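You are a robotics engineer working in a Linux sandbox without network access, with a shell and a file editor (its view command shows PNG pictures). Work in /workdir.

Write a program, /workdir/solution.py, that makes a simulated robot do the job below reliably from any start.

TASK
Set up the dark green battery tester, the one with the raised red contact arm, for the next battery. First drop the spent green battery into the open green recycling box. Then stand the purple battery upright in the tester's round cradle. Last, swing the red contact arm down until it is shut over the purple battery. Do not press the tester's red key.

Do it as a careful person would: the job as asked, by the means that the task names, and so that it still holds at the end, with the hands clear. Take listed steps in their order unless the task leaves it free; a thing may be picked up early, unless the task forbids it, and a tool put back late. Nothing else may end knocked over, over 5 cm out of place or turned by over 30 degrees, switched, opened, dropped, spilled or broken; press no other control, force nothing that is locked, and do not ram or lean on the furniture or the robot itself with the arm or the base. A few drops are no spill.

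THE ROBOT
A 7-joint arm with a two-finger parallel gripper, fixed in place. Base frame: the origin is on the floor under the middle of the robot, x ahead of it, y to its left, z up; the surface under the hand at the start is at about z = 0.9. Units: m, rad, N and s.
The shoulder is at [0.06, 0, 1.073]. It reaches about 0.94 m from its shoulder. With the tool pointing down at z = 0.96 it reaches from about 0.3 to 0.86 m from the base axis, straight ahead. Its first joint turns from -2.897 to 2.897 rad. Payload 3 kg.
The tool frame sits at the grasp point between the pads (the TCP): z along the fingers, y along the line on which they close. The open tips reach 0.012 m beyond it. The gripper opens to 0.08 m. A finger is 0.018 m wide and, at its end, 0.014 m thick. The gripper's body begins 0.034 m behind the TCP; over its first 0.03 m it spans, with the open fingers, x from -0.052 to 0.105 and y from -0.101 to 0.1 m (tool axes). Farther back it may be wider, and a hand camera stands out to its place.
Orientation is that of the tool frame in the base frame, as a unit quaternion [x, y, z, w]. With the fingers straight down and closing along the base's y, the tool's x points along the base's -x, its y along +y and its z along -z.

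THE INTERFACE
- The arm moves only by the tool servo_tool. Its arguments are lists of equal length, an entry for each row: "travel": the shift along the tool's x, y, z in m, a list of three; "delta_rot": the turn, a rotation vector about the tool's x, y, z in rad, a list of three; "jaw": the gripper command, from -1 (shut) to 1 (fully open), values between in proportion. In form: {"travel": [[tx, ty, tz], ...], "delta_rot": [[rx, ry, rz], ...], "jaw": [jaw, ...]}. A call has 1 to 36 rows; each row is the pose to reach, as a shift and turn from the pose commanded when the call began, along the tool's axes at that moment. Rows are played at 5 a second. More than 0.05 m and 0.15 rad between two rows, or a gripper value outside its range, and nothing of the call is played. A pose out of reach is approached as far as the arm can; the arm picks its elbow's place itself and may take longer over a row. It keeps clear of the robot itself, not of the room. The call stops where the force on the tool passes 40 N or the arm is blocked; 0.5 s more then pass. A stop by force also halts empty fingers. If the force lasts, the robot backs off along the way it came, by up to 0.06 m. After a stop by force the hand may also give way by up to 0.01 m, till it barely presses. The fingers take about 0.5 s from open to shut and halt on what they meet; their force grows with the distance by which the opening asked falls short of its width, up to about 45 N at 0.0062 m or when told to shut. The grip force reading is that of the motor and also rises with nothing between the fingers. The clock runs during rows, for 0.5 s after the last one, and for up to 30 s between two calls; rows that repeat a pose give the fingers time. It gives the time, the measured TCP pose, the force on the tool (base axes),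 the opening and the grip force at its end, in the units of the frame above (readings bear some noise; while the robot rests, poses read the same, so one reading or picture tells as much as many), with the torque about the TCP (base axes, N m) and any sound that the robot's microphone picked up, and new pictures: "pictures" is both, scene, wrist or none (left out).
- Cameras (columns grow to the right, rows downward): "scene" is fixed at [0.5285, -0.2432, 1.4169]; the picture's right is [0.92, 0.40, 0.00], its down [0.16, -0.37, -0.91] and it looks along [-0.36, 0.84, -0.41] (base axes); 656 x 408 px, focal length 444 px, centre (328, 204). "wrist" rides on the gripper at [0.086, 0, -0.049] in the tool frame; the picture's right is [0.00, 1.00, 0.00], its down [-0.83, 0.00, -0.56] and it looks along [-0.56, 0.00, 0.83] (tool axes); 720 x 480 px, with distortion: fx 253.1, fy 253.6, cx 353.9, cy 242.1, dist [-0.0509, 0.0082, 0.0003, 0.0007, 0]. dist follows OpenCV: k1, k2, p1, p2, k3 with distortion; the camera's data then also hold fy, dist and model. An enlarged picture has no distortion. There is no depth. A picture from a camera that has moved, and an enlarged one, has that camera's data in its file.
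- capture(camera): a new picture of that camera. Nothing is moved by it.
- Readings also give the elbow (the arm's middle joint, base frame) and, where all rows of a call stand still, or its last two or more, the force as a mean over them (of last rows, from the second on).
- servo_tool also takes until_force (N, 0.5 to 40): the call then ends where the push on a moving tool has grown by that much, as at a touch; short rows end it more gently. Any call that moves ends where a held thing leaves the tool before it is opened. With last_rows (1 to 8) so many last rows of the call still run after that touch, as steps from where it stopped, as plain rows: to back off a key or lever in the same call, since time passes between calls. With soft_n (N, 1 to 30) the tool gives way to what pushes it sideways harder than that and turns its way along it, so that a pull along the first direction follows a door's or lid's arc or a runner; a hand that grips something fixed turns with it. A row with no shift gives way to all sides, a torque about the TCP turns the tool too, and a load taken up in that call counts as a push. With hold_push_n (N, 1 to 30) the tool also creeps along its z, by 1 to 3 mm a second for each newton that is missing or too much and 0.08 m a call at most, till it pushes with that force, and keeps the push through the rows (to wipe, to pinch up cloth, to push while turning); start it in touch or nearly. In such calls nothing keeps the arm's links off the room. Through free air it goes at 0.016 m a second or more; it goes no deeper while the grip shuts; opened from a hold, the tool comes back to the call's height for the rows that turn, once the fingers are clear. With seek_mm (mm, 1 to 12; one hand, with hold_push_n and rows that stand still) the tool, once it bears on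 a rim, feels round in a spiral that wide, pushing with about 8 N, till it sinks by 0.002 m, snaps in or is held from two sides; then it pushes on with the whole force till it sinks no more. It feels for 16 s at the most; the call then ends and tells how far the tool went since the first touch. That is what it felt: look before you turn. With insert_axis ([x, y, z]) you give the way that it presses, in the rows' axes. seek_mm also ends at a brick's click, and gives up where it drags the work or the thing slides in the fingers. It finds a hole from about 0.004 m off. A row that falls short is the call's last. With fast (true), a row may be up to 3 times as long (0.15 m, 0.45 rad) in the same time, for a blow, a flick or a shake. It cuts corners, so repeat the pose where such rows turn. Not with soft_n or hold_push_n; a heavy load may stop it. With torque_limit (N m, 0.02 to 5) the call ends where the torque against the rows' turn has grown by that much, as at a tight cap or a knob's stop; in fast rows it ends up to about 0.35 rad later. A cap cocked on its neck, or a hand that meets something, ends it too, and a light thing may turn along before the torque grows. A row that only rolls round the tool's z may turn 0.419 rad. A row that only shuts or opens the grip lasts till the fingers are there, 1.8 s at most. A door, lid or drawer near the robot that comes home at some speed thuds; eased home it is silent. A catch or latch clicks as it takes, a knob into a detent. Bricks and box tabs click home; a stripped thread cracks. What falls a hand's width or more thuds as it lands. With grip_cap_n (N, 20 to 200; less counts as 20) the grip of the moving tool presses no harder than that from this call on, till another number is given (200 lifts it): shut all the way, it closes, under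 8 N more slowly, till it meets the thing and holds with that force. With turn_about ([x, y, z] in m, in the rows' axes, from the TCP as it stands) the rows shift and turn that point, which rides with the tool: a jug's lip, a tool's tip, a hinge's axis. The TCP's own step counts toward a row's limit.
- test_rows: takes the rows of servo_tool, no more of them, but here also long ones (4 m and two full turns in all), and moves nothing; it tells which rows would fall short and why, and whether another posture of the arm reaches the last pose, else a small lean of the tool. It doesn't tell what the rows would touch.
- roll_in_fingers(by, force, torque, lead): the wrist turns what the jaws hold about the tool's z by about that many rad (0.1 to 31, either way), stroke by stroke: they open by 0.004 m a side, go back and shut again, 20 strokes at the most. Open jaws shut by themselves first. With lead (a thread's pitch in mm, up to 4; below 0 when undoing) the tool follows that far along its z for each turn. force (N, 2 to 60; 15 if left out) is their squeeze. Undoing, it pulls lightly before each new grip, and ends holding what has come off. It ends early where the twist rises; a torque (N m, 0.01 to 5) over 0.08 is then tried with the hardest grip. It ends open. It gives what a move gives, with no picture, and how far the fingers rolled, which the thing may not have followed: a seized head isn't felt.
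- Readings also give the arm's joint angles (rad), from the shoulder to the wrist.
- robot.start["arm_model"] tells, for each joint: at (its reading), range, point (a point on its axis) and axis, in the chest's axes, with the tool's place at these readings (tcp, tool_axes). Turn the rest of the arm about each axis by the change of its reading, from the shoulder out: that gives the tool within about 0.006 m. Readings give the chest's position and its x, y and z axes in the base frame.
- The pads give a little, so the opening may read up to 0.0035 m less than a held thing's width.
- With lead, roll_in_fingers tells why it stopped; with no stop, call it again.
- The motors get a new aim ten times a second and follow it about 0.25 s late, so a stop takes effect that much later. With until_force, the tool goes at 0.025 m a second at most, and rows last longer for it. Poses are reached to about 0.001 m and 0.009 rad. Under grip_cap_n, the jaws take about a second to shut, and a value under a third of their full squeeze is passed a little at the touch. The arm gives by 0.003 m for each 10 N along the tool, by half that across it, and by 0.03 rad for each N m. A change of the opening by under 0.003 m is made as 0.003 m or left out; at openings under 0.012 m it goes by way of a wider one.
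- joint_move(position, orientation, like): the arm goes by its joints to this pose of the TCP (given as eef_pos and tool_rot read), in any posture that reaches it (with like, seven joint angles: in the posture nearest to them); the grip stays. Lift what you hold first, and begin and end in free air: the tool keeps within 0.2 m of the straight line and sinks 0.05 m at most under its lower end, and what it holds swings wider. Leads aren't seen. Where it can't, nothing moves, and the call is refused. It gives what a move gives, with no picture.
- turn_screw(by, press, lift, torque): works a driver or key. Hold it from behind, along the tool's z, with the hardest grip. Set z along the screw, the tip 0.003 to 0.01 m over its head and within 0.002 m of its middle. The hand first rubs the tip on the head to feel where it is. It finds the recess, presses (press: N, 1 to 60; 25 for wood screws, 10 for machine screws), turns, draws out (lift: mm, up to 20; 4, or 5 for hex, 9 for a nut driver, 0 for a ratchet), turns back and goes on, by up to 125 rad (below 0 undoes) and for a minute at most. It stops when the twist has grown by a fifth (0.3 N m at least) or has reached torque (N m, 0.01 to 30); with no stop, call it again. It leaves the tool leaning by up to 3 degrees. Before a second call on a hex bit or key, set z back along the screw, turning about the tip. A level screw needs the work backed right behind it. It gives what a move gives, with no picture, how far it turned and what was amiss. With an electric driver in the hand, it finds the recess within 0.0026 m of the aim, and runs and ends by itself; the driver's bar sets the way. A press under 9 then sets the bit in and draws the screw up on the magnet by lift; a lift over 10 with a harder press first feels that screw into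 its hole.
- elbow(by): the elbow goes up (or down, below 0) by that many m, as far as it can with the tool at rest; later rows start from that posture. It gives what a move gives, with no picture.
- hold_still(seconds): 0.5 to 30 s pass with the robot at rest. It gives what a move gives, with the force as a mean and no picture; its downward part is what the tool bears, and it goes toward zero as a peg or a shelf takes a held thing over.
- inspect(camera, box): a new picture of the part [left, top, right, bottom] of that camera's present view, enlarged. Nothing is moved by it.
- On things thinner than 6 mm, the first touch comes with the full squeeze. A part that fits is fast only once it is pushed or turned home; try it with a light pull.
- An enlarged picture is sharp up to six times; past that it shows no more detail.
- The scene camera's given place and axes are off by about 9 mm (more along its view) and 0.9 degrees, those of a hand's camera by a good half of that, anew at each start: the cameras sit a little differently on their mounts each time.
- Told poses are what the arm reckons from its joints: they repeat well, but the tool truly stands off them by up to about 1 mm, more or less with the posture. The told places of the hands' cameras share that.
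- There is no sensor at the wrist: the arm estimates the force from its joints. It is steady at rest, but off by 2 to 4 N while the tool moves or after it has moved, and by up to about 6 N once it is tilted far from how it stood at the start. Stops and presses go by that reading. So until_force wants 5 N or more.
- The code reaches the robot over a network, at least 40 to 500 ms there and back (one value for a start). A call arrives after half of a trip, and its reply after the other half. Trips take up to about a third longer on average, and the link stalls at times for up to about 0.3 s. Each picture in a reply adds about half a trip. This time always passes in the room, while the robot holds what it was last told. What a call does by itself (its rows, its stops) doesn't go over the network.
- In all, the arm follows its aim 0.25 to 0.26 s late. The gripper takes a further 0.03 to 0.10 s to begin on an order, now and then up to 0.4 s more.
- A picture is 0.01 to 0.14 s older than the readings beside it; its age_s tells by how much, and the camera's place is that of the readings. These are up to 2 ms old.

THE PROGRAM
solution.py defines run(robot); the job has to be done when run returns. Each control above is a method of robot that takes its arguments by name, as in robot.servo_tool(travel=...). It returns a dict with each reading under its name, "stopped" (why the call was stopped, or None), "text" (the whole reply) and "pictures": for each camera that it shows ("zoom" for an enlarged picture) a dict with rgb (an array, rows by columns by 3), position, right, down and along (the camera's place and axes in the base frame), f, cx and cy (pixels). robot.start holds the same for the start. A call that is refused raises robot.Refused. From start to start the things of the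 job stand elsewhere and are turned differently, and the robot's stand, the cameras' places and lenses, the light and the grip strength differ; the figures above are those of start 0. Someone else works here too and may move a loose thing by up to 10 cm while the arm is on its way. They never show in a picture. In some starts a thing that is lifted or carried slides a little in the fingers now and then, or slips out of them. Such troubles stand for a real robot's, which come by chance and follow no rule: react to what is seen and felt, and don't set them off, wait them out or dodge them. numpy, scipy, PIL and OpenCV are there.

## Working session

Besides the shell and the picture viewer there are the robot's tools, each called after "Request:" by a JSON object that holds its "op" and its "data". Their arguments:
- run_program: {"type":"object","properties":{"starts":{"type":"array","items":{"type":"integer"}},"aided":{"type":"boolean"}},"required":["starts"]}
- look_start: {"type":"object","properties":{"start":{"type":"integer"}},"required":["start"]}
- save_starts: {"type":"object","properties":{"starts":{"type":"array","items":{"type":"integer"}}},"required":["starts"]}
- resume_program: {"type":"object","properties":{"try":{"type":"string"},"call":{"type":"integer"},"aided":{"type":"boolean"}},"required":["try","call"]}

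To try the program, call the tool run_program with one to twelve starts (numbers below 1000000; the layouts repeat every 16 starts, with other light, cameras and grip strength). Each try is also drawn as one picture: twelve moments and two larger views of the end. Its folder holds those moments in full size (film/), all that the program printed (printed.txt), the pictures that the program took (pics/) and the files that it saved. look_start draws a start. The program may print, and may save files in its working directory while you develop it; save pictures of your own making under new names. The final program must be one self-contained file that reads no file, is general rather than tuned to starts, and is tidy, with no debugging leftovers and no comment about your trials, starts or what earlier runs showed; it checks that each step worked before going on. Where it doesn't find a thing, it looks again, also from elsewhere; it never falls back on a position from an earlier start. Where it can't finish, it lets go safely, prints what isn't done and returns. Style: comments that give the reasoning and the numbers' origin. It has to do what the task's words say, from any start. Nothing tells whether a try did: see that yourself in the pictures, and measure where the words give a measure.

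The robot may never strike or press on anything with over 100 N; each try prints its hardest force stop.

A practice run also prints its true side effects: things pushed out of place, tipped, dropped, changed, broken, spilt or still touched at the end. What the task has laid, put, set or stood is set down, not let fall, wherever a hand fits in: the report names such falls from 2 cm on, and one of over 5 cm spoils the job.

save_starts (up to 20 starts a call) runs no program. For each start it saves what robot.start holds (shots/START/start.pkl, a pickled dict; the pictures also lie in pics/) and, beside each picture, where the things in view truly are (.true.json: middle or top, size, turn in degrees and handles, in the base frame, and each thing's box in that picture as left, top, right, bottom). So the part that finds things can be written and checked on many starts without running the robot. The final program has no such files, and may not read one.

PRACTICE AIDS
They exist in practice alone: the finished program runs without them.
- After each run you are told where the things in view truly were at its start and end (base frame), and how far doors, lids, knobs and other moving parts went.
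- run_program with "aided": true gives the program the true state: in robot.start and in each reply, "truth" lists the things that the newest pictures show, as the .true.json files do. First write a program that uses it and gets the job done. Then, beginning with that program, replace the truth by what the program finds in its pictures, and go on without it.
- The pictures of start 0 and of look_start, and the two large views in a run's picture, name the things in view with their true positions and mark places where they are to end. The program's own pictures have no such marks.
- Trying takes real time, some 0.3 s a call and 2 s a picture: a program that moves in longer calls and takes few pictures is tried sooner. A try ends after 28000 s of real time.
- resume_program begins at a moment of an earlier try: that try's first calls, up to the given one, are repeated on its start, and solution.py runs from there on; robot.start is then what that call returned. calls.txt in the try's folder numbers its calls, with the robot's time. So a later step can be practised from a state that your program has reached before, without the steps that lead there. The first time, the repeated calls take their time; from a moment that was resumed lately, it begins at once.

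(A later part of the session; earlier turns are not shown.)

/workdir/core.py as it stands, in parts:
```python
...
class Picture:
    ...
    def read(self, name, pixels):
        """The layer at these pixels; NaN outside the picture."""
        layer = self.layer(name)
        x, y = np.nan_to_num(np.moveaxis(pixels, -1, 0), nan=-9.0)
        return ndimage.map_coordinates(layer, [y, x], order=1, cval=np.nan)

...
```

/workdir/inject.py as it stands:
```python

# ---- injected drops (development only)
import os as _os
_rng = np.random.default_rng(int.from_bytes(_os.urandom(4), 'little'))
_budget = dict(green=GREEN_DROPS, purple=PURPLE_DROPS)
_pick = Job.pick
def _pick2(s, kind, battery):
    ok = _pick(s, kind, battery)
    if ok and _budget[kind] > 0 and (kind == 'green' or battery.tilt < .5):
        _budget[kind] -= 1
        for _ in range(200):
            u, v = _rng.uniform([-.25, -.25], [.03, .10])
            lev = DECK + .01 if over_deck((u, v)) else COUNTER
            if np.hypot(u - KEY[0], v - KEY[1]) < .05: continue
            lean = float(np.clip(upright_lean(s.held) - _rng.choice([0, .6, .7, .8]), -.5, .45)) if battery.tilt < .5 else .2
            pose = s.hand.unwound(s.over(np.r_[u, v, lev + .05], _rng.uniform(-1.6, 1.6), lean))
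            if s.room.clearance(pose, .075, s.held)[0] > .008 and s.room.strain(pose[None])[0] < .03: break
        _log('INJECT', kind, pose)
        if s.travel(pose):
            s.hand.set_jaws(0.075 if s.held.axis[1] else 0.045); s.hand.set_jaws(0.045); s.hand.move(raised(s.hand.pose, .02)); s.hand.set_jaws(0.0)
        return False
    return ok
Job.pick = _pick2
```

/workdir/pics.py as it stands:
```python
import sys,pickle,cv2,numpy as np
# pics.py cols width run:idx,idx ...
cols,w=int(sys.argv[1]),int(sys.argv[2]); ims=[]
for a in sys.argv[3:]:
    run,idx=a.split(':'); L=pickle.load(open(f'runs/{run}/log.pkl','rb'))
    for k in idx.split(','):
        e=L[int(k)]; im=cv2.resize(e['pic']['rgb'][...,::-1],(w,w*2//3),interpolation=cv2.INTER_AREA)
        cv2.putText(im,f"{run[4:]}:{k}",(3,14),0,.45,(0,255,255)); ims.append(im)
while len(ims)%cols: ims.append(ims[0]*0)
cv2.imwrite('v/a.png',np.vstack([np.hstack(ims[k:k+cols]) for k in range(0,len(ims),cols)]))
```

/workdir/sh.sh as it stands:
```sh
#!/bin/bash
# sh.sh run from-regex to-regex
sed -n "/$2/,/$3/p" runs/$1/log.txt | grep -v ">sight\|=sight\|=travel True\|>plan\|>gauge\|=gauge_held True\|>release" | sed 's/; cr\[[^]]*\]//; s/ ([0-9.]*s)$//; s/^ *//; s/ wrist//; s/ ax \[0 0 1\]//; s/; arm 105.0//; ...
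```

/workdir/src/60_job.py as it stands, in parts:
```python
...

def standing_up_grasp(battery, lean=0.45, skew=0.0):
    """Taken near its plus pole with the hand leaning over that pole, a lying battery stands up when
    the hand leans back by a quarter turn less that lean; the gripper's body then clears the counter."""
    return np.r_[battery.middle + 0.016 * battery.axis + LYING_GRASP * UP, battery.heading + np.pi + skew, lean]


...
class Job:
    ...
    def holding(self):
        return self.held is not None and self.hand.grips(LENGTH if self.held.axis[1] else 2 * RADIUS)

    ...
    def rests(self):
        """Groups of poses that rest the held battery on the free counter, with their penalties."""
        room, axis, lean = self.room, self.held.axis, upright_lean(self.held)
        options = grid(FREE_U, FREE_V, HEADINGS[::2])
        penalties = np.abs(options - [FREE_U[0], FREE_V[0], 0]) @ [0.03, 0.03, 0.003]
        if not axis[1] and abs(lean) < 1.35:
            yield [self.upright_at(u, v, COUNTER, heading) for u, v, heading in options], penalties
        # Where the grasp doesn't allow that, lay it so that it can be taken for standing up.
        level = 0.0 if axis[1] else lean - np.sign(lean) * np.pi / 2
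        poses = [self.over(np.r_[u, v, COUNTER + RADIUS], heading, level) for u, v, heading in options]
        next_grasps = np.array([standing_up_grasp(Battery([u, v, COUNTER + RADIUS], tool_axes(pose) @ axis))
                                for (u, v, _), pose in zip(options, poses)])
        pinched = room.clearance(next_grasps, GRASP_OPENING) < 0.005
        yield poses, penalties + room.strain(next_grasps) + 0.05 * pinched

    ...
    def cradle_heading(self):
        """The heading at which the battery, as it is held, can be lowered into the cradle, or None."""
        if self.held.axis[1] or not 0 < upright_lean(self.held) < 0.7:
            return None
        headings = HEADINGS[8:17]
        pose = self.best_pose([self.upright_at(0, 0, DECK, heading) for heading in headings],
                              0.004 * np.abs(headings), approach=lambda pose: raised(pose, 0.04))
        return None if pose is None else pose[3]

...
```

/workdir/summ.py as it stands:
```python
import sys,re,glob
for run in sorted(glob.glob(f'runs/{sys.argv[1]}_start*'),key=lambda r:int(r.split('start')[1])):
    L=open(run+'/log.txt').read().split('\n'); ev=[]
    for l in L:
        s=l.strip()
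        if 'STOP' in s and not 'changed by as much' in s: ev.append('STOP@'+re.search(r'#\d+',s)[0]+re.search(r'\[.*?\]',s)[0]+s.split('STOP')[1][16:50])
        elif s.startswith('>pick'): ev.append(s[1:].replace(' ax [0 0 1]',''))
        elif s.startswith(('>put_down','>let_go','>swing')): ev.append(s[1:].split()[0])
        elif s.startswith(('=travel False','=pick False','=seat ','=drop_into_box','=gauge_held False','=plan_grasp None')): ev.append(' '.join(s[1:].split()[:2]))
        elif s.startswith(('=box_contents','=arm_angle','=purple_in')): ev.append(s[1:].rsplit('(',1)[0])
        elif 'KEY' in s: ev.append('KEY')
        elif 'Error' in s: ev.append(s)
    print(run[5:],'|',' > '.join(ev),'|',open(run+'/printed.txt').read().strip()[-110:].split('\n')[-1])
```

```bash
cd /workdir && sed -i "s/elif 'KEY' in s/elif s.startswith('INJECT'): ev.append('INJ')\n        elif 'KEY' in s/" summ.py && python3 summ.py 018 | cut -c1-1100; grep -n ">seat" runs/018_start11/log.txt | tail -1; tail -n 60 runs/018_start11/log.txt | sed 's/^ *//' | cut -c1-170 | head -40
```

```text
018_start11 | pick green B([0 0 0.965]) > INJ > let_go > pick green B([-0.1378 0.0908 0.9165] ax [0.288 0.958 0]) > INJ > let_go > pick green B([-0.1296 0.0671 0.9165] ax [0.933 0.359 0]) > drop_into_box True > box_contents 0.0003  > pick purple B([-0.1411 -0.1172 0.93]) > INJ > let_go > pick purple B([-0.1654 -0.111 0.9165] ax [0.851 0.526 0]) > seat False > let_go > put_down > pick purple B([-0.2004 -0.1213 0.93]) > INJ > let_go > pick purple B([-0.1261 -0.0046 0.9165] ax [-0.939 0.345 0]) > seat False > let_go > put_down > pick purple B([-0.1994 -0.1218 0.93]) > INJ > let_go > pick purple B([-0.1927 -0.1177 0.9165] ax [0.097 0.995 0]) > seat False > let_go > put_down > pick purple B([-0.1997 -0.082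 0.93]) > seat False > let_go > pick purple B([-0.1149 -0.0011 0.93]) > seat False > let_go > pick purple B([-0.115 -0.0032 0.93]) > seat False > let_go > pick purple B([-0.115 -0.005 0.93]) > seat False > let_go > pick purple B([-0.114 -0.0003 0.93]) > seat False > let_go > pick purple B([-0.1133 0.0011 0.93]) > seat False > let_go > pick purple B([-0.1136 0.0027 0.93]) > seat False > l
018_start14 | pick green B([0 0 0.965]) > INJ > let_go > pick green B([-0.2222 0.0066 0.9165] ax [0.686 0.728 0]) > INJ > let_go > pick green B([-0.2104 -0.014 0.9165] ax [0.411 0.912 0]) > drop_into_box True > box_contents 0.0004  > pick purple B([-0.1389 -0.0618 0.93]) > INJ > let_go > pick purple B([-0.222 0.0234 0.9165] ax [0.728 0.686 0]) > seat False > let_go > put_down > pick purple B([-0.1617 -0.081 0.9165] ax [0 1 0]) > seat False > let_go > put_down > pick purple B([-0.2003 -0.1227 0.93]) > INJ > STOP@#164[-0.1839 -0.0137 0.9706 1.088 -0.0844]22: the held thing left the tool;  > travel False > let_go > pick purple B([-0.1985 -0.0445 0.93]) > INJ > let_go > pick purple B([-0.1101 -0.0885 0.93]) > seat False > let_go > pick purple B([-0.1137 0.0005 0.93]) > seat False > let_go > pick purple B([-0.1139 0.0006 0.93]) > seat False > let_go > pick purple B([-0.1143 -0.0005 0.93]) > seat False > let_go > pick purple B([-0.1143 -0.0003 0.93]) > seat False > let_go > pick purple B([-0.1197 -0.0017 0.93]) > seat False > let_go > pick purple B([-0.1145 -0.0001 0.93]) > seat False > le
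018_start15 | pick green B([0 0 0.965]) > INJ > let_go > pick green B([-0.0473 -0.2362 0.9165] ax [0.973 0.23 0]) > pick False > let_go > pick green B([-0.0482 -0.2328 0.9165] ax [0.962 0.273 0]) > pick False > let_go > travel False > pick green B([-0.0337 -0.2272 0.9165] ax [-0.538 0.843 0]) > pick False > let_go > pick green B([-0.0313 -0.2295 0.9165] ax [-0.544 0.839 0]) > pick False > let_go > pick green B([-0.0323 -0.2306 0.9165] ax [-0.6 0.8 0]) > pick False > let_go > pick green B([-0.0328 -0.2283 0.9165] ax [-0.553 0.833 0]) > pick False > let_go > pick green B([-0.0321 -0.2293 0.9165] ax [-0.576 0.818 0]) > pick False > let_go | Not done: drop the green battery into the box; stand the purple battery in the cradle; shut the contact arm.
018_start154 | pick green B([0 0 0.965]) > INJ > let_go > pick green B([-0.1576 -0.0417 0.9165] ax [0.777 0.63 0]) > INJ > let_go > pick green B([-0.1204 -0.0341 0.9165] ax [0.805 -0.593 0]) > drop_into_box True > box_contents 0.0002  > pick purple B([-0.2852 -0.2569 0.93]) > INJ > let_go > pick purple B([-0.2136 -0.0753 0.9165] ax [0.843 0.538 0]) > seat False > let_go > put_down > pick purple B([-0.2006 -0.0794 0.93]) > INJ > let_go > pick purple B([-0.15 0.0304 0.9165] ax [0.074 0.997 0]) > seat False > let_go > put_down > pick purple B([-0.1993 -0.0806 0.93]) > INJ > let_go > pick purple B([-0.14 -0.1091 0.9165] ax [0.05 -0.999 0]) > seat False > let_go > put_down > pick purple B([-0.1994 -0.0796 0.93]) > seat False > let_go > pick purple B([-0.1145 -0.0005 0.93]) > seat False > let_go > pick purple B([-0.1144 -0.0005 0.93]) > seat False > let_go > pick purple B([-0.1151 0.0004 0.93]) > seat False > let_go > pick purple B([-0.1142 -0.0001 0.93]) > seat False > let_go > pick purple B([-0.1147 -0.0011 0.93]) > seat False > let_go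 > pick purple B([-0.1143 -0.0004 0.93]) > seat False
813:  >seat
=pick True (1.1s)
>seat
>cradle_heading
=cradle_heading -0 (0.0s)
>travel [-0.1147 -0 0.9702 -0 0.3955]
#323 servo r1 t 387.3 [-0.1149 0.0004 0.97 -0.0002 0.3955] F [-1.4 0.7 -5.2] w 0.033 g 32.6 q [1 -0.2 0.2 2.7 -0.4 0.3 0.8]  
=travel True (0.0s)
>gauge_held
#324 PIC 55 wrist ery[0.1677 -0.1169 0.921] t90; box[0.1557 -0.1063 0.965] t0; ery[-0.1147 0 0.96] t0; cr[0.0005 0.0003]; arm 105.0
=refine_purple (B([-0.1148 -0.0005 0.9604] ax [-0.003 -0.009 1]), 0.9468) (0.1s)
>cradle_heading
=seat False (0.2s)
>let_go
>release
#325 servo r1 t 388.6 [-0.1149 0.0003 0.9702 -0.0002 0.3955] F [-1.4 0.9 -4] w 0.054 g 0 q [1 -0.2 0.2 2.7 -0.4 0.3 0.8]  
#326 servo r4 t 390 [-0.1366 0.0007 1.021 -0.0002 0.3955] F [-0.2 0.2 -2.2] w 0.054 g 0 q [1.1 -0.4 0.1 2.8 -0.3 0.5 0.7]  
>find purple
>sight purple
#327 PIC 56 wrist ery[0.1677 -0.1169 0.921] t90; box[0.1557 -0.1063 0.965] t0; ery[-0.114 0.0007 0.93] t0; cr[0.0005 0.0003]; arm 105.0
=seated_score 0 (0.0s)
=spot_battery (B([-0.1139 -0.0004 0.93] ax [0 0 1]), 0.9253) (0.1s)
=sight B([-0.1139 -0.0004 0.93] ax [0 0 1]) (0.2s)
=find B([-0.1139 -0.0004 0.93] ax [0 0 1]) (0.2s)
>pick purple B([-0.1139 -0.0004 0.93] ax [0 0 1])
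>grip purple B([-0.1139 -0.0004 0.93] ax [0 0 1])
>plan_grasp purple B([-0.1139 -0.0004 0.93] ax [0 0 1])
=plan_grasp ([-0.1139 -0.0004 0.94 0 0.4], 0.054) (0.4s)
#329 servo r1 t 391.5 [-0.1363 0.0006 1.021 -0.0002 0.3955] F [-0.3 0.1 -2] w 0.054 g 0.1 q [1.1 -0.4 0.1 2.8 -0.3 0.5 0.7]  
>travel [-0.1353 -0.0004 0.9907 0 0.4]
#331 servo r1 t 392.9 [-0.1351 -0.0001 0.9908 -0.0006 0.4049] F [-1.5 0.5 -2.6] w 0.054 g 0.1 q [1.1 -0.4 0.2 2.8 -0.3 0.3 0.7]  
=travel True (0.6s)
>sight purple
#332 PIC 57 wrist ery[0.1677 -0.1169 0.921] t90; box[0.1557 -0.1063 0.965] t0; ery[-0.114 0.0007 0.93] t0; cr[0.0005 0.0003]; arm 105.0
=seated_score 0 (0.0s)
=spot_battery (B([-0.1146 0.0003 0.93] ax [0 0 1]), 0.9431) (0.1s)
=sight B([-0.1146 0.0003 0.93] ax [0 0 1]) (0.1s)
#333 servo r6 t 395.8 [-0.1147 -0.0001 0.9399 -0.0008 0.4023] F [-0.7 0.9 -1.6] w 0.054 g 0 q [0.9 -0.2 0.3 2.8 -0.6 0.2 0.9]  
#334 servo r1 t 397.3 [-0.1144 -0.0003 0.9402 -0.0022 0.4032] F [-0.9 0.1 -1.5] w 0.033 g 33.1 q [0.9 -0.2 0.3 2.8 -0.6 0.2 0.9]  
=grip True (1.2s)
#335 servo r3 t 398.5 [-0.1145 -0.0003 0.9647 -0.0008 0.4023] F [-0.8 0.4 -3.8] w 0.033 g 33.4 q [1 -0.2 0.2 2.8 -0.4 0.3 0.8]  
```

```bash
cd /workdir && python3 - <<'E'
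p='src/60_job.py'; s=open(p).read()
s=s.replace("LENGTH if self.held.axis[1] else","LENGTH if by_ends(self.held) else").replace("if not axis[1] and","if not by_ends(self.held) and").replace("0.0 if axis[1] else","0.0 if by_ends(self.held) else").replace("if self.held.axis[1] or not","if by_ends(self.held) or not")
s=s.replace('''def standing_up_grasp''','''def by_ends(held):
    return abs(held.axis[1]) > 0.5


def standing_up_grasp''',1)
open(p,'w').write(s)
E
sed -i 's/0.075 if s.held.axis\[1\] else/0.075 if by_ends(s.held) else/' inject.py
./sh.sh 018_start15 "INJECT" "Not done" 190 | grep -v ">grip\|=seated\|>find\|=find\|>let_go\|=pick" | head -70; python3 pics.py 3 600 018_start15:8,9,10,11,12,13
```

```text
INJECT green [-0.0806 -0.1427 0.9581 0.5386 -0.202]
>travel [-0.0806 -0.1427 0.9581 0.5386 -0.202]
#30 r16 t 32.8 [-0.0806 -0.1432 0.9586 0.5372 -0.2043] F [-1.1 -1.3 -2] w 0.033 g 27 q [1 -0 -0 2.4 -0.1 1 -0.3]  
#31 r1 t 33.9 [-0.0805 -0.1429 0.9584 0.5372 -0.2043] F [-1.1 -1.4 -0.3] w 0.045 g 0.2 q [1 -0 -0 2.4 -0.1 1 -0.3]  
#32 r1 t 34.8 [-0.0805 -0.1429 0.9583 0.5372 -0.2043] F [-1.1 -1.6 -0.2] w 0.045 g 0 q [1 -0 -0 2.4 -0.1 1 -0.3]  
#33 r1 t 35.6 [-0.0805 -0.143 0.9777 0.5371 -0.2015] F [0.9 -0.6 -3] w 0.045 g 0.1 q [1 -0.1 -0 2.4 -0.1 1 -0.3]  
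#34 r1 t 36.7 [-0.0805 -0.143 0.9777 0.5372 -0.2043] F [0.8 -0.5 -2.7] w 0 g 21.6 q [1 -0.1 -0 2.4 -0.1 1 -0.3]  
#35 r2 t 37.7 [-0.081 -0.143 0.9985 0.5371 -0.2015] F [-0.7 -0.3 -1.3] w 0 g 21 q [1 -0.1 -0 2.3 -0.1 1.1 -0.3]  
#36 r1 t 38.8 [-0.081 -0.143 0.9984 0.5371 -0.2015] F [-0.5 -0.4 -1.2] w 0.054 g 0.1 q [1 -0.1 -0 2.3 -0.1 1.1 -0.3]  
#37 r4 t 40.2 [-0.0714 -0.1368 1.052 0.5372 -0.2043] F [-0.1 1.2 -2.5] w 0.054 g 0.1 q [1 -0.1 0 2.2 -0.1 1.2 -0.3]  
#38 PIC 8 ery[-0.05 -0.2297 0.918] t93; box[0.1546 -0.0807 0.965] t0; ery[-0.1885 -0.2895 0.93] t0
=spot_box ([0.1621 -0.0498 0.6954], 0.5117)
=spot_battery (B([-0.0473 -0.2362 0.9165] ax [0.973 0.23 0]), 0.5503)
>pick green B([-0.0473 -0.2362 0.9165] ax [0.973 0.23 0])
=plan_grasp (None, None)
=grip False
#39 r1 t 41.6 [-0.0712 -0.1367 1.052 0.5372 -0.2043] F [-0.2 1.3 -2.4] w 0.054 g 0 q [1 -0.1 0 2.2 -0.1 1.2 -0.3]  
#40 r4 t 43.1 [-0.0625 -0.1311 1.106 0.5371 -0.2015] F [0.6 -0.8 -0.4] w 0.054 g 0.1 q [1 -0.1 0 2.1 -0.1 1.4 -0.3]  
#41 PIC 9 ery[-0.05 -0.2297 0.918] t93; box[0.1546 -0.0807 0.965] t0; ery[-0.1885 -0.2895 0.93] t0
=spot_box ([0.1717 -0.0629 0.2018], 0.5488)
=spot_battery (B([-0.0482 -0.2328 0.9165] ax [0.962 0.273 0]), 0.5004)
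>pick green B([-0.0482 -0.2328 0.9165] ax [0.962 0.273 0])
=plan_grasp (None, None)
=grip False
#42 r1 t 44.6 [-0.0625 -0.1311 1.106 0.5372 -0.2043] F [0.5 -0.6 -0.3] w 0.054 g 0 q [1 -0.1 0 2.1 -0.1 1.4 -0.3]  
#43 r4 t 46.1 [-0.0626 -0.1308 1.161 0.5371 -0.2015] F [1.1 -0.8 -1] w 0.054 g 0 q [1.1 -0.1 -0.1 2 -0.1 1.5 -0.3]  
#44 PIC 10 ery[-0.05 -0.2297 0.918] t93; box[0.1546 -0.0807 0.965] t0; ery[-0.1885 -0.2895 0.93] t0
=spot_box ([0.1568 -0.0811 1.571], 0.7203)
=spot_battery (B([-0.0511 -0.2324 0.9165] ax [-0.975 -0.221 0]), 0.3425)
>travel [-0.0523 -0.1246 1.26 0.5371 -0.2015]
=travel False
>travel [-0.18 0 1.12 -0.9 0.2]
#46 r14 t 50.7 [-0.1797 -0.0002 1.119 -0.905 0.2005] F [-0.1 -1.5 -0.5] w 0.054 g 0 q [1 -0.5 0.4 2.4 -0 1.2 1.5]  
#47 PIC 11 ery[-0.05 -0.2297 0.918] t93; box[0.1546 -0.0807 0.965] t0; ery[-0.1885 -0.2895 0.93] t0
=spot_box ([0.1606 -0.0944 2.88], 0.5469)
=spot_battery (B([-0.0337 -0.2272 0.9165] ax [-0.538 0.843 0]), 0.5614)
>pick green B([-0.0337 -0.2272 0.9165] ax [-0.538 0.843 0])
=plan_grasp (None, None)
=grip False
#48 r1 t 52.2 [-0.1796 -0.0002 1.119 -0.903 0.1985] F [-0.2 -1.2 -0.5] w 0.054 g 0 q [1 -0.5 0.4 2.4 -0 1.2 1.5]  
#49 r4 t 53.8 [-0.186 0.0084 1.173 -0.9016 0.1989] F [-0.1 -1.1 -2.6] w 0.054 g 0 q [1 -0.5 0.4 2.3 -0 1.3 1.5]  
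#50 PIC 12 ery[-0.05 -0.2297 0.918] t93; box[0.1546 -0.0807 0.965] t0; ery[-0.1885 -0.2895 0.93] t0
=spot_box ([0.1716 -0.1025 2.902], 0.589)
=spot_battery (B([-0.0313 -0.2295 0.9165] ax [-0.544 0.839 0]), 0.5225)
>pick green B([-0.0313 -0.2295 0.9165] ax [-0.544 0.839 0])
=plan_grasp (None, None)
=grip False
#51 r1 t 55.3 [-0.1864 0.0091 1.173 -0.9016 0.2009] F [1 -1.7 -1.2] w 0.054 g 0 q [1 -0.5 0.4 2.3 -0 1.3 1.5]  
#52 r4 t 56.7 [-0.1926 0.0171 1.226 -0.9016 0.1989] F [-1.1 1.1 -2.2] w 0.054 g 0 q [1 -0.5 0.4 2.1 -0 1.5 1.5]  
#53 PIC 13 ery[-0.05 -0.2297 0.918] t93; box[0.1546 -0.0807 0.965] t0; ery[-0.1885 -0.2895 0.93] t0
=spot_box ([0.1586 -0.0774 1.526], 0.7087)
=spot_battery (B([-0.0323 -0.2306 0.9165] ax [-0.6 0.8 0]), 0.4572)
>pick green B([-0.0323 -0.2306 0.9165] ax [-0.6 0.8 0])
=plan_grasp (None, None)
=grip False
#54 r1 t 58.2 [-0.1925 0.0171 1.226 -0.9016 0.2009] F [-1.5 0.9 -2.1] w 0.054 g 0.2 q [1 -0.5 0.4 2.1 -0 1.5 1.5]  
#55 r4 t 59.7 [-0.1991 0.0257 1.28 -0.9016 0.2009] F [-0.1 -0.6 -2.1] w 0.054 g 0 q [1 -0.5 0.4 2 -0 1.6 1.5]  
#56 PIC 14 ery[-0.05 -0.2297 0.918] t93; box[0.1546 -0.0807 0.965] t0; ery[-0.1885 -0.2895 0.93] t0
=spot_box ([0.157 -0.0789 1.593], 0.7871)
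=spot_battery (B([-0.0329 -0.2316 0.9165] ax [-0.589 0.808 0]), 0.4473)
>travel [-0.2065 0.0351 1.379 -0.9016 0.2009]
#58 r3 t 62.6 [-0.2068 0.0357 1.379 -0.9014 0.2007] F [-1.1 -1.4 -2.5] w 0.054 g 0.1 q [1.3 -0.3 0.2 1.6 -0.1 1.9 1.6]  
#59 PIC 15 ery[-0.05 -0.2297 0.918] t93; box[0.1546 -0.0807 0.965] t0; ery[-0.1885 -0.2895 0.93] t0
=spot_box ([0.1584 -0.0783 1.548], 0.7816)
=spot_battery (None, 0)
>travel [-0.18 0 1.12 -0.9 0.2]
#61 r8 t 66.1 [-0.1801 -0.0001 1.12 -0.9014 0.2007] F [-0.8 -0.9 -0.5] w 0.054 g 0.1 q [1.3 -0.4 0.2 2.4 -0.1 1.2 1.6]  
#62 PIC 16 ery[-0.05 -0.2297 0.918] t93; box[0.1546 -0.0807 0.965] t0; ery[-0.1885 -0.2895 0.93] t0
=spot_box ([0.1604 -0.094 2.88], 0.5296)
=spot_battery (B([-0.0328 -0.2283 0.9165] ax [-0.553 0.833 0]), 0.5479)
```

View /workdir/v/a.png

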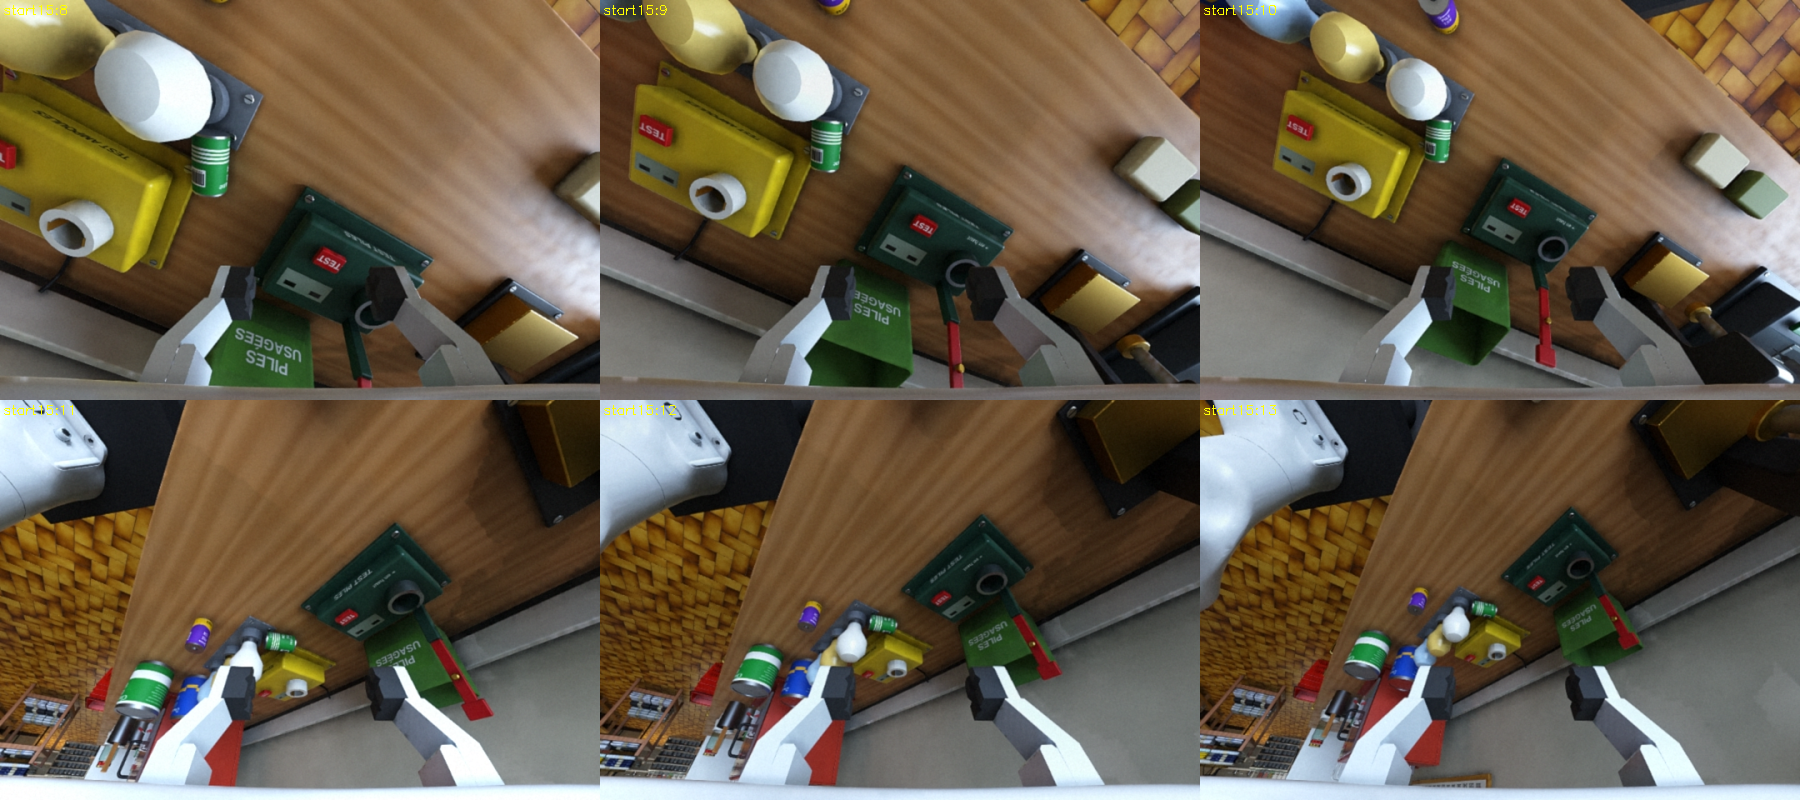

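```bash
cd /workdir && wc -l src/*.py && cat src/00_head.py src/10_camera.py src/20_tester.py
```

```text
   17 src/00_head.py
  167 src/10_camera.py
  109 src/20_tester.py
  251 src/30_things.py
  150 src/40_hand.py
  170 src/50_room.py
  544 src/60_job.py
 1408 total
"""Change the battery in the dark green tester."""

import cv2
import numpy as np
from scipy import ndimage
from scipy.optimize import least_squares
from scipy.spatial.transform import Rotation

COLOURS = {
    "red": (342, 373, 0.45, 30),
    "dark green": (115, 205, 0.18, 6),
    "box green": (78, 122, 0.40, 6),
    "purple": (245, 305, 0.32, 20),
    "yellow": (32, 60, 0.74, 35),
    "wood": (18, 42, 0.42, 12),
}
UP = np.array([0.0, 0.0, 1.0])


# ---------------------------------------------------------------- cameras and colours

def spin(angle):
    """Rotation about the vertical."""
    c, s = np.cos(angle), np.sin(angle)
    return np.array([[c, -s, 0.0], [s, c, 0.0], [0.0, 0.0, 1.0]])


def unit(vectors):
    return vectors / (np.linalg.norm(vectors, axis=-1, keepdims=True) + 1e-12)


def wrapped(angle):
    return (angle + np.pi) % (2 * np.pi) - np.pi


def grid(*axes):
    """All combinations of the given coordinates, one to a row."""
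    return np.stack(np.meshgrid(*axes, indexing="ij"), -1).reshape(-1, len(axes)).astype(float)


class Picture:
    """One picture, with its colour masks and edge channels worked out on demand."""

    def __init__(self, data):
        self.data = data
        self.rgb = cv2.GaussianBlur(data["rgb"].astype(np.float32), (0, 0), 0.7)
        self.layers = {}

    def layer(self, name):
        if name not in self.layers:
            self.layers[name] = self.work_out(name).astype(np.float32)
        return self.layers[name]

    def work_out(self, name):
        red, green, blue = np.moveaxis(self.rgb, -1, 0)
        if name == "brightness":
            return self.rgb.mean(-1)
        if name == "purple edge":
            return blue + np.minimum(red, blue) - 2 * green
        if name == "yellow edge":
            return green - 2 * blue
        if name == "label green":
            # In the shade its hue is the box's, but it stays the purer green.
            return np.maximum(red, blue) + 5 < 0.52 * green
        hue, saturation, value = np.moveaxis(cv2.cvtColor(self.rgb, cv2.COLOR_RGB2HSV), -1, 0)
        if name == "grey":
            return (saturation < 0.4) & (value > 22)
        low, high, least_saturation, least_value = COLOURS[name]
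        return ((hue - low) % 360 <= high - low) & (saturation >= least_saturation) & (value >= least_value)

    def read(self, name, pixels):
        """The layer at these pixels; NaN outside the picture."""
        layer = self.layer(name)
        x, y = np.nan_to_num(np.moveaxis(pixels, -1, 0), nan=-9.0)
        return ndimage.map_coordinates(layer, [y, x], order=1, cval=np.nan)

    def blobs(self, name, least_area):
        """The pixels (column, row) of each patch of a colour, largest first."""
        labels, count = ndimage.label(self.layer(name))
        sizes = np.bincount(labels.ravel())[1:]
        order = [k for k in np.argsort(-sizes)[:40] if sizes[k] >= least_area]
        return [np.argwhere(labels == k + 1)[:, ::-1].astype(float) for k in order]


class View:
    """A picture with its camera placed in a frame (x, y, heading in the base frame).

    mount corrects the camera's told place: a shift and a turn in its own axes.
    """

    def __init__(self, picture, frame=(0.0, 0.0, 0.0), mount=np.zeros(6)):
        data = picture.data
        self.picture = picture
        told = np.column_stack([data["right"], data["down"], data["along"]])
        back = spin(-frame[2])
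        self.place = back @ (data["position"] + told @ mount[:3] - [frame[0], frame[1], 0.0])
        self.axes = back @ told @ Rotation.from_rotvec(mount[3:]).as_matrix()
        self.focal = np.array([data["f"], data.get("fy", data["f"])])
        self.centre = np.array([data["cx"], data["cy"]])
        self.distortion = np.asarray(data.get("dist", np.zeros(5)), float)

    def project(self, points):
        local = (points - self.place) @ self.axes
        depth = np.where(local[..., 2] > 0.01, local[..., 2], np.nan)
        x, y = local[..., 0] / depth, local[..., 1] / depth
        k1, k2, p1, p2, k3 = self.distortion
        r2 = x * x + y * y
        radial = 1 + r2 * (k1 + r2 * (k2 + r2 * k3))
        bent = np.stack([x * radial + 2 * p1 * x * y + p2 * (r2 + 2 * x * x),
                         y * radial + p1 * (r2 + 2 * y * y) + 2 * p2 * x * y], -1)
        return self.centre + self.focal * bent

    def on_level(self, pixels, height):
        """Where the rays through these pixels meet the level plane at that height."""
        flat = (np.reshape(pixels, (-1, 1, 2)) - self.centre) / self.focal
        flat = cv2.undistortPoints(flat, np.eye(3), self.distortion)[:, 0]
        rays = np.column_stack([flat, np.ones(len(flat))]) @ self.axes.T
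        fall = np.where(rays[:, 2] < -0.02, rays[:, 2], np.nan)
        return self.place + rays * ((height - self.place[2]) / fall)[:, None]

    def shows(self, name, points):
        return self.picture.read(name, self.project(points))

    def share(self, name, points, unseen=0.5):
        """The share of the points (last but one axis) that show a colour."""
        return np.nan_to_num(self.shows(name, points), nan=unseen).mean(-1)


def placed(points, poses):
    """Model points put at each of the poses (x, y, heading)."""
    x, y, heading = np.atleast_2d(poses).T[:, :, None]
    c, s = np.cos(heading), np.sin(heading)
    return np.stack([x + c * points[:, 0] - s * points[:, 1],
                     y + s * points[:, 0] + c * points[:, 1],
                     0 * x + points[:, 2]], -1)


def climb(score, pose, steps, rounds=4):
    """Grid search round a pose, with the steps halved in each round."""
    offsets = grid(*[[0, -1, 1, -2, 2]] * len(pose)) * steps
    for k in range(rounds):
        poses = pose + offsets / 2 ** k
        scores = score(poses)
        # A flat top is common with colour masks: take its middle.
        pose = poses[scores >= scores.max() - 0.003].mean(0)
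    return pose, float(score(pose[None])[0])


def find_edges(view, channel, points, tangents, inwards, reach):
    """Look across each model edge, up to reach (m), for the steepest rise of a channel.

    Returns which points found an edge, the edges' pixels and their normals.
    """
    pixels = view.project(points)
    along = unit(view.project(points + 1e-4 * tangents) - pixels)
    normals = along[:, ::-1] * [1, -1]
    normals *= np.sign(np.sum(normals * (view.project(points + 1e-4 * inwards) - pixels), 1))[:, None]
    span = max(2.0, reach * view.focal[0] / np.median(np.linalg.norm(points - view.place, axis=1)))
    steps = np.arange(-np.ceil(span) - 1, np.ceil(span) + 1.1, 0.5)
    lines = pixels[:, None] + steps[:, None] * normals[:, None]
    profiles = np.mean([view.picture.read(channel, lines + k * along[:, None]) for k in (-1, 0, 1)], 0)
    slopes = np.nan_to_num(ndimage.gaussian_filter1d(profiles, 1.2, axis=1, order=1, mode="nearest"))
    best = 1 + np.argmax((slopes * (1 - 0.4 * (steps / steps[-1]) ** 2))[:, 1:-1], 1)
    before, peak, after = (slopes[np.arange(len(best)), best + k] for k in (-1, 0, 1))
    offsets = steps[best] + 0.25 * np.clip((before - after) / np.minimum(before - 2 * peak + after, -1e-6), -2, 2)
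    found = (peak > max(0.5, 0.3 * np.percentile(peak, 75))) & (np.abs(offsets) < span)
    return found, (pixels + offsets[:, None] * normals)[found], normals[found]


def misses(view, points, pixels, normals):
    """How far (px) the projected model points lie from the edges found for them."""
    return np.nan_to_num(np.sum((view.project(points) - pixels) * normals, 1), nan=30.0)


def solve(residuals, start, spread):
    """Robust least squares; residuals in pixels, spread is each unknown's prior uncertainty."""
    start, spread = np.asarray(start, float), np.asarray(spread, float)

    def with_prior(scaled):
        # The Cauchy loss is applied by hand so that the prior stays quadratic.
        r = residuals(start + scaled * spread)
        return np.concatenate([np.sign(r) * np.sqrt(np.log1p(r * r)), scaled])

    return start + spread * least_squares(with_prior, np.zeros(len(start)), max_nfev=40).x


# ---------------------------------------------------------------- finding the tester

COUNTER, DECK, KEY_TOP = 0.9, 0.935, 0.946
KEY = np.array([-0.028, -0.080])
PANEL = (0.0069, 0.0329, -0.110, -0.050)
PANEL_TOP = 0.9353
WINDOWS = [(0.0219, 0.0287, -0.1039, -0.0895), (0.0219, 0.0287, -0.0704, -0.0560)]
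PIVOT = np.array([0.043, 0.0, 1.004])
RAISED = np.radians(105)
CRADLE_DEPTH = 0.020


def arm_point(angle, radius):
    """A point on the contact arm's middle line; angle 0 is level, over the cradle."""
    return PIVOT + np.multiply.outer(radius, [-np.cos(angle), 0.0, np.sin(angle)])


def tester_score(view, poses):
    """How well the tester's colours fit at each pose (x, y, heading of its back), 0 to 1."""
    def share(name, points, unseen=0.5):
        return view.share(name, placed(points, poses), unseen)

    key = grid(KEY[0] + np.array([-0.008, 0.008]), KEY[1] + np.linspace(-0.012, 0.012, 4), [KEY_TOP])
    deck = np.vstack([grid([-0.048, -0.02, 0.0, 0.02, 0.048], [-0.04], [DECK]),
                      grid([-0.05, -0.002, 0.048], [-0.06, -0.085, -0.11], [DECK]),
                      grid([-0.07], [-0.11, -0.07, -0.03, 0.0, 0.025], [COUNTER + 0.004]),
                      grid([-0.05, -0.03], [0.028], [DECK])])
    around = np.vstack([grid([-0.09], np.linspace(-0.13, 0.05, 6), [COUNTER]),
                        grid([-0.07, -0.03, 0.01], [-0.148, 0.066], [COUNTER])])
    arm = arm_point(RAISED, np.linspace(0.015, 0.085, 8))
    panel = grid([0.012, 0.017], np.linspace(-0.106, -0.054, 5), [DECK])
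    light = [np.nan_to_num(view.shows("brightness", placed(p, poses)), nan=40.0) for p in (panel, deck)]
    pale = (light[0] > 1.4 * np.median(light[1], axis=1, keepdims=True) + 3).mean(1)
    return (2 * share("red", key, 0.0) + 3 * share("dark green", deck) + 2 * (1 - share("dark green", around))
            + 1.5 * share("red", arm) + 1.5 * pale) / 10


def spot_tester(view):
    """The best tester pose in a picture and its score; every key-sized red patch is tried."""
    best = (None, 0.0)
    headings = np.radians(np.arange(0, 360, 6))
    for blob in view.picture.blobs("red", 8):
        points = view.on_level(blob, KEY_TOP)[:, :2]
        key = points.mean(0)
        if not (np.linalg.norm(key) < 1.1 and 0.004 < points.std(0).max() < 0.04):
            continue
        poses = np.array([[*(key - spin(h)[:2, :2] @ KEY), h] for h in headings])
        scores = tester_score(view, poses)
        if scores.max() > 0.5:
            found = climb(lambda p: tester_score(view, p), poses[np.argmax(scores)], [0.005, 0.005, 0.05])
            best = max(best, found, key=lambda f: f[1])
    return best


def rectangle_edges(bounds, height, spacing, brighter_inside):
    """Points, tangents and directions towards the bright side on a level rectangle."""
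    u0, u1, v0, v1 = bounds
    corners = np.array([[u0, v0, height], [u1, v0, height], [u1, v1, height], [u0, v1, height]])
    rows = []
    for a, b in zip(corners, np.roll(corners, -1, 0)):
        tangent = unit(b - a)
        inward = np.cross(UP, tangent) * (1 if brighter_inside else -1)
        count = max(2, round(np.linalg.norm(b - a) / spacing))
        rows += [(point, tangent, inward) for point in np.linspace(a + 0.002 * tangent, b - 0.002 * tangent, count)]
    return np.array(rows)


def trace_panel(picture, frame, mount):
    """Edges of the tester's pale panel in a close picture, or None.

    The panel is printed flat, so its outline is the same from every side and in every light.
    """
    frame, score = climb(lambda p: tester_score(View(picture, mount=mount), p), frame, [0.005, 0.005, 0.02])
    if score < 0.7:
        return None
    outline = rectangle_edges(PANEL, PANEL_TOP, 0.003, True)
    windows = [rectangle_edges(window, PANEL_TOP, 0.003, False) for window in WINDOWS]
    rise = np.zeros(3)
    for reach in (0.006, 0.003, 0.002, 0.0012):
        # The small windows could be mistaken for the outline until the fit is close.
        points, tangents, inwards = np.concatenate([outline] + windows * (reach < 0.003)).transpose(1, 0, 2)
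        found, pixels, normals = find_edges(View(picture, frame, mount), "brightness",
                                            points + rise, tangents, inwards, reach)
        # The height is left free, as the camera's told place may be off along its view.
        fit = solve(lambda x: misses(View(picture, x[:3], mount), points[found] + x[3] * UP, pixels, normals),
                    [*frame, rise[2]], [0.01, 0.01, 0.1, 0.01])
        frame, rise = fit[:3], fit[3] * UP
    error = misses(View(picture, frame, mount), points[found] + rise, pixels, normals)
    if np.sum(np.abs(error) < 1.0) < 0.6 * len(points):
        return None
    return picture, points[found], pixels, normals


def calibrate(traces, frame):
    """The tester's pose and the hand camera's mount error that explain all traces together."""
    def residuals(frame, mount, traces):
        return np.concatenate([misses(View(picture, frame, mount), *edges) for picture, *edges in traces])

    # Priors: the mount is off by some 5 mm and half a degree (robot's data sheet).
    fit = solve(lambda x: residuals(x[:3], x[3:], traces), [*frame, 0, 0, 0, 0, 0, 0],
                [0.05, 0.05, 0.2] + [0.005] * 3 + [0.009] * 3)
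    frame, mount = fit[:3], fit[3:]
    error = np.median(np.abs(residuals(frame, mount, traces)))
    # The arm's own error (up to 1 mm) depends on its posture, so the last view, taken in
    # the posture of the work at the cradle, has the last word on the place.
    place = solve(lambda x: residuals([*x, frame[2]], mount, traces[-1:]), frame[:2], [0.002, 0.002])
    return np.array([*place, frame[2]]), mount, error
```

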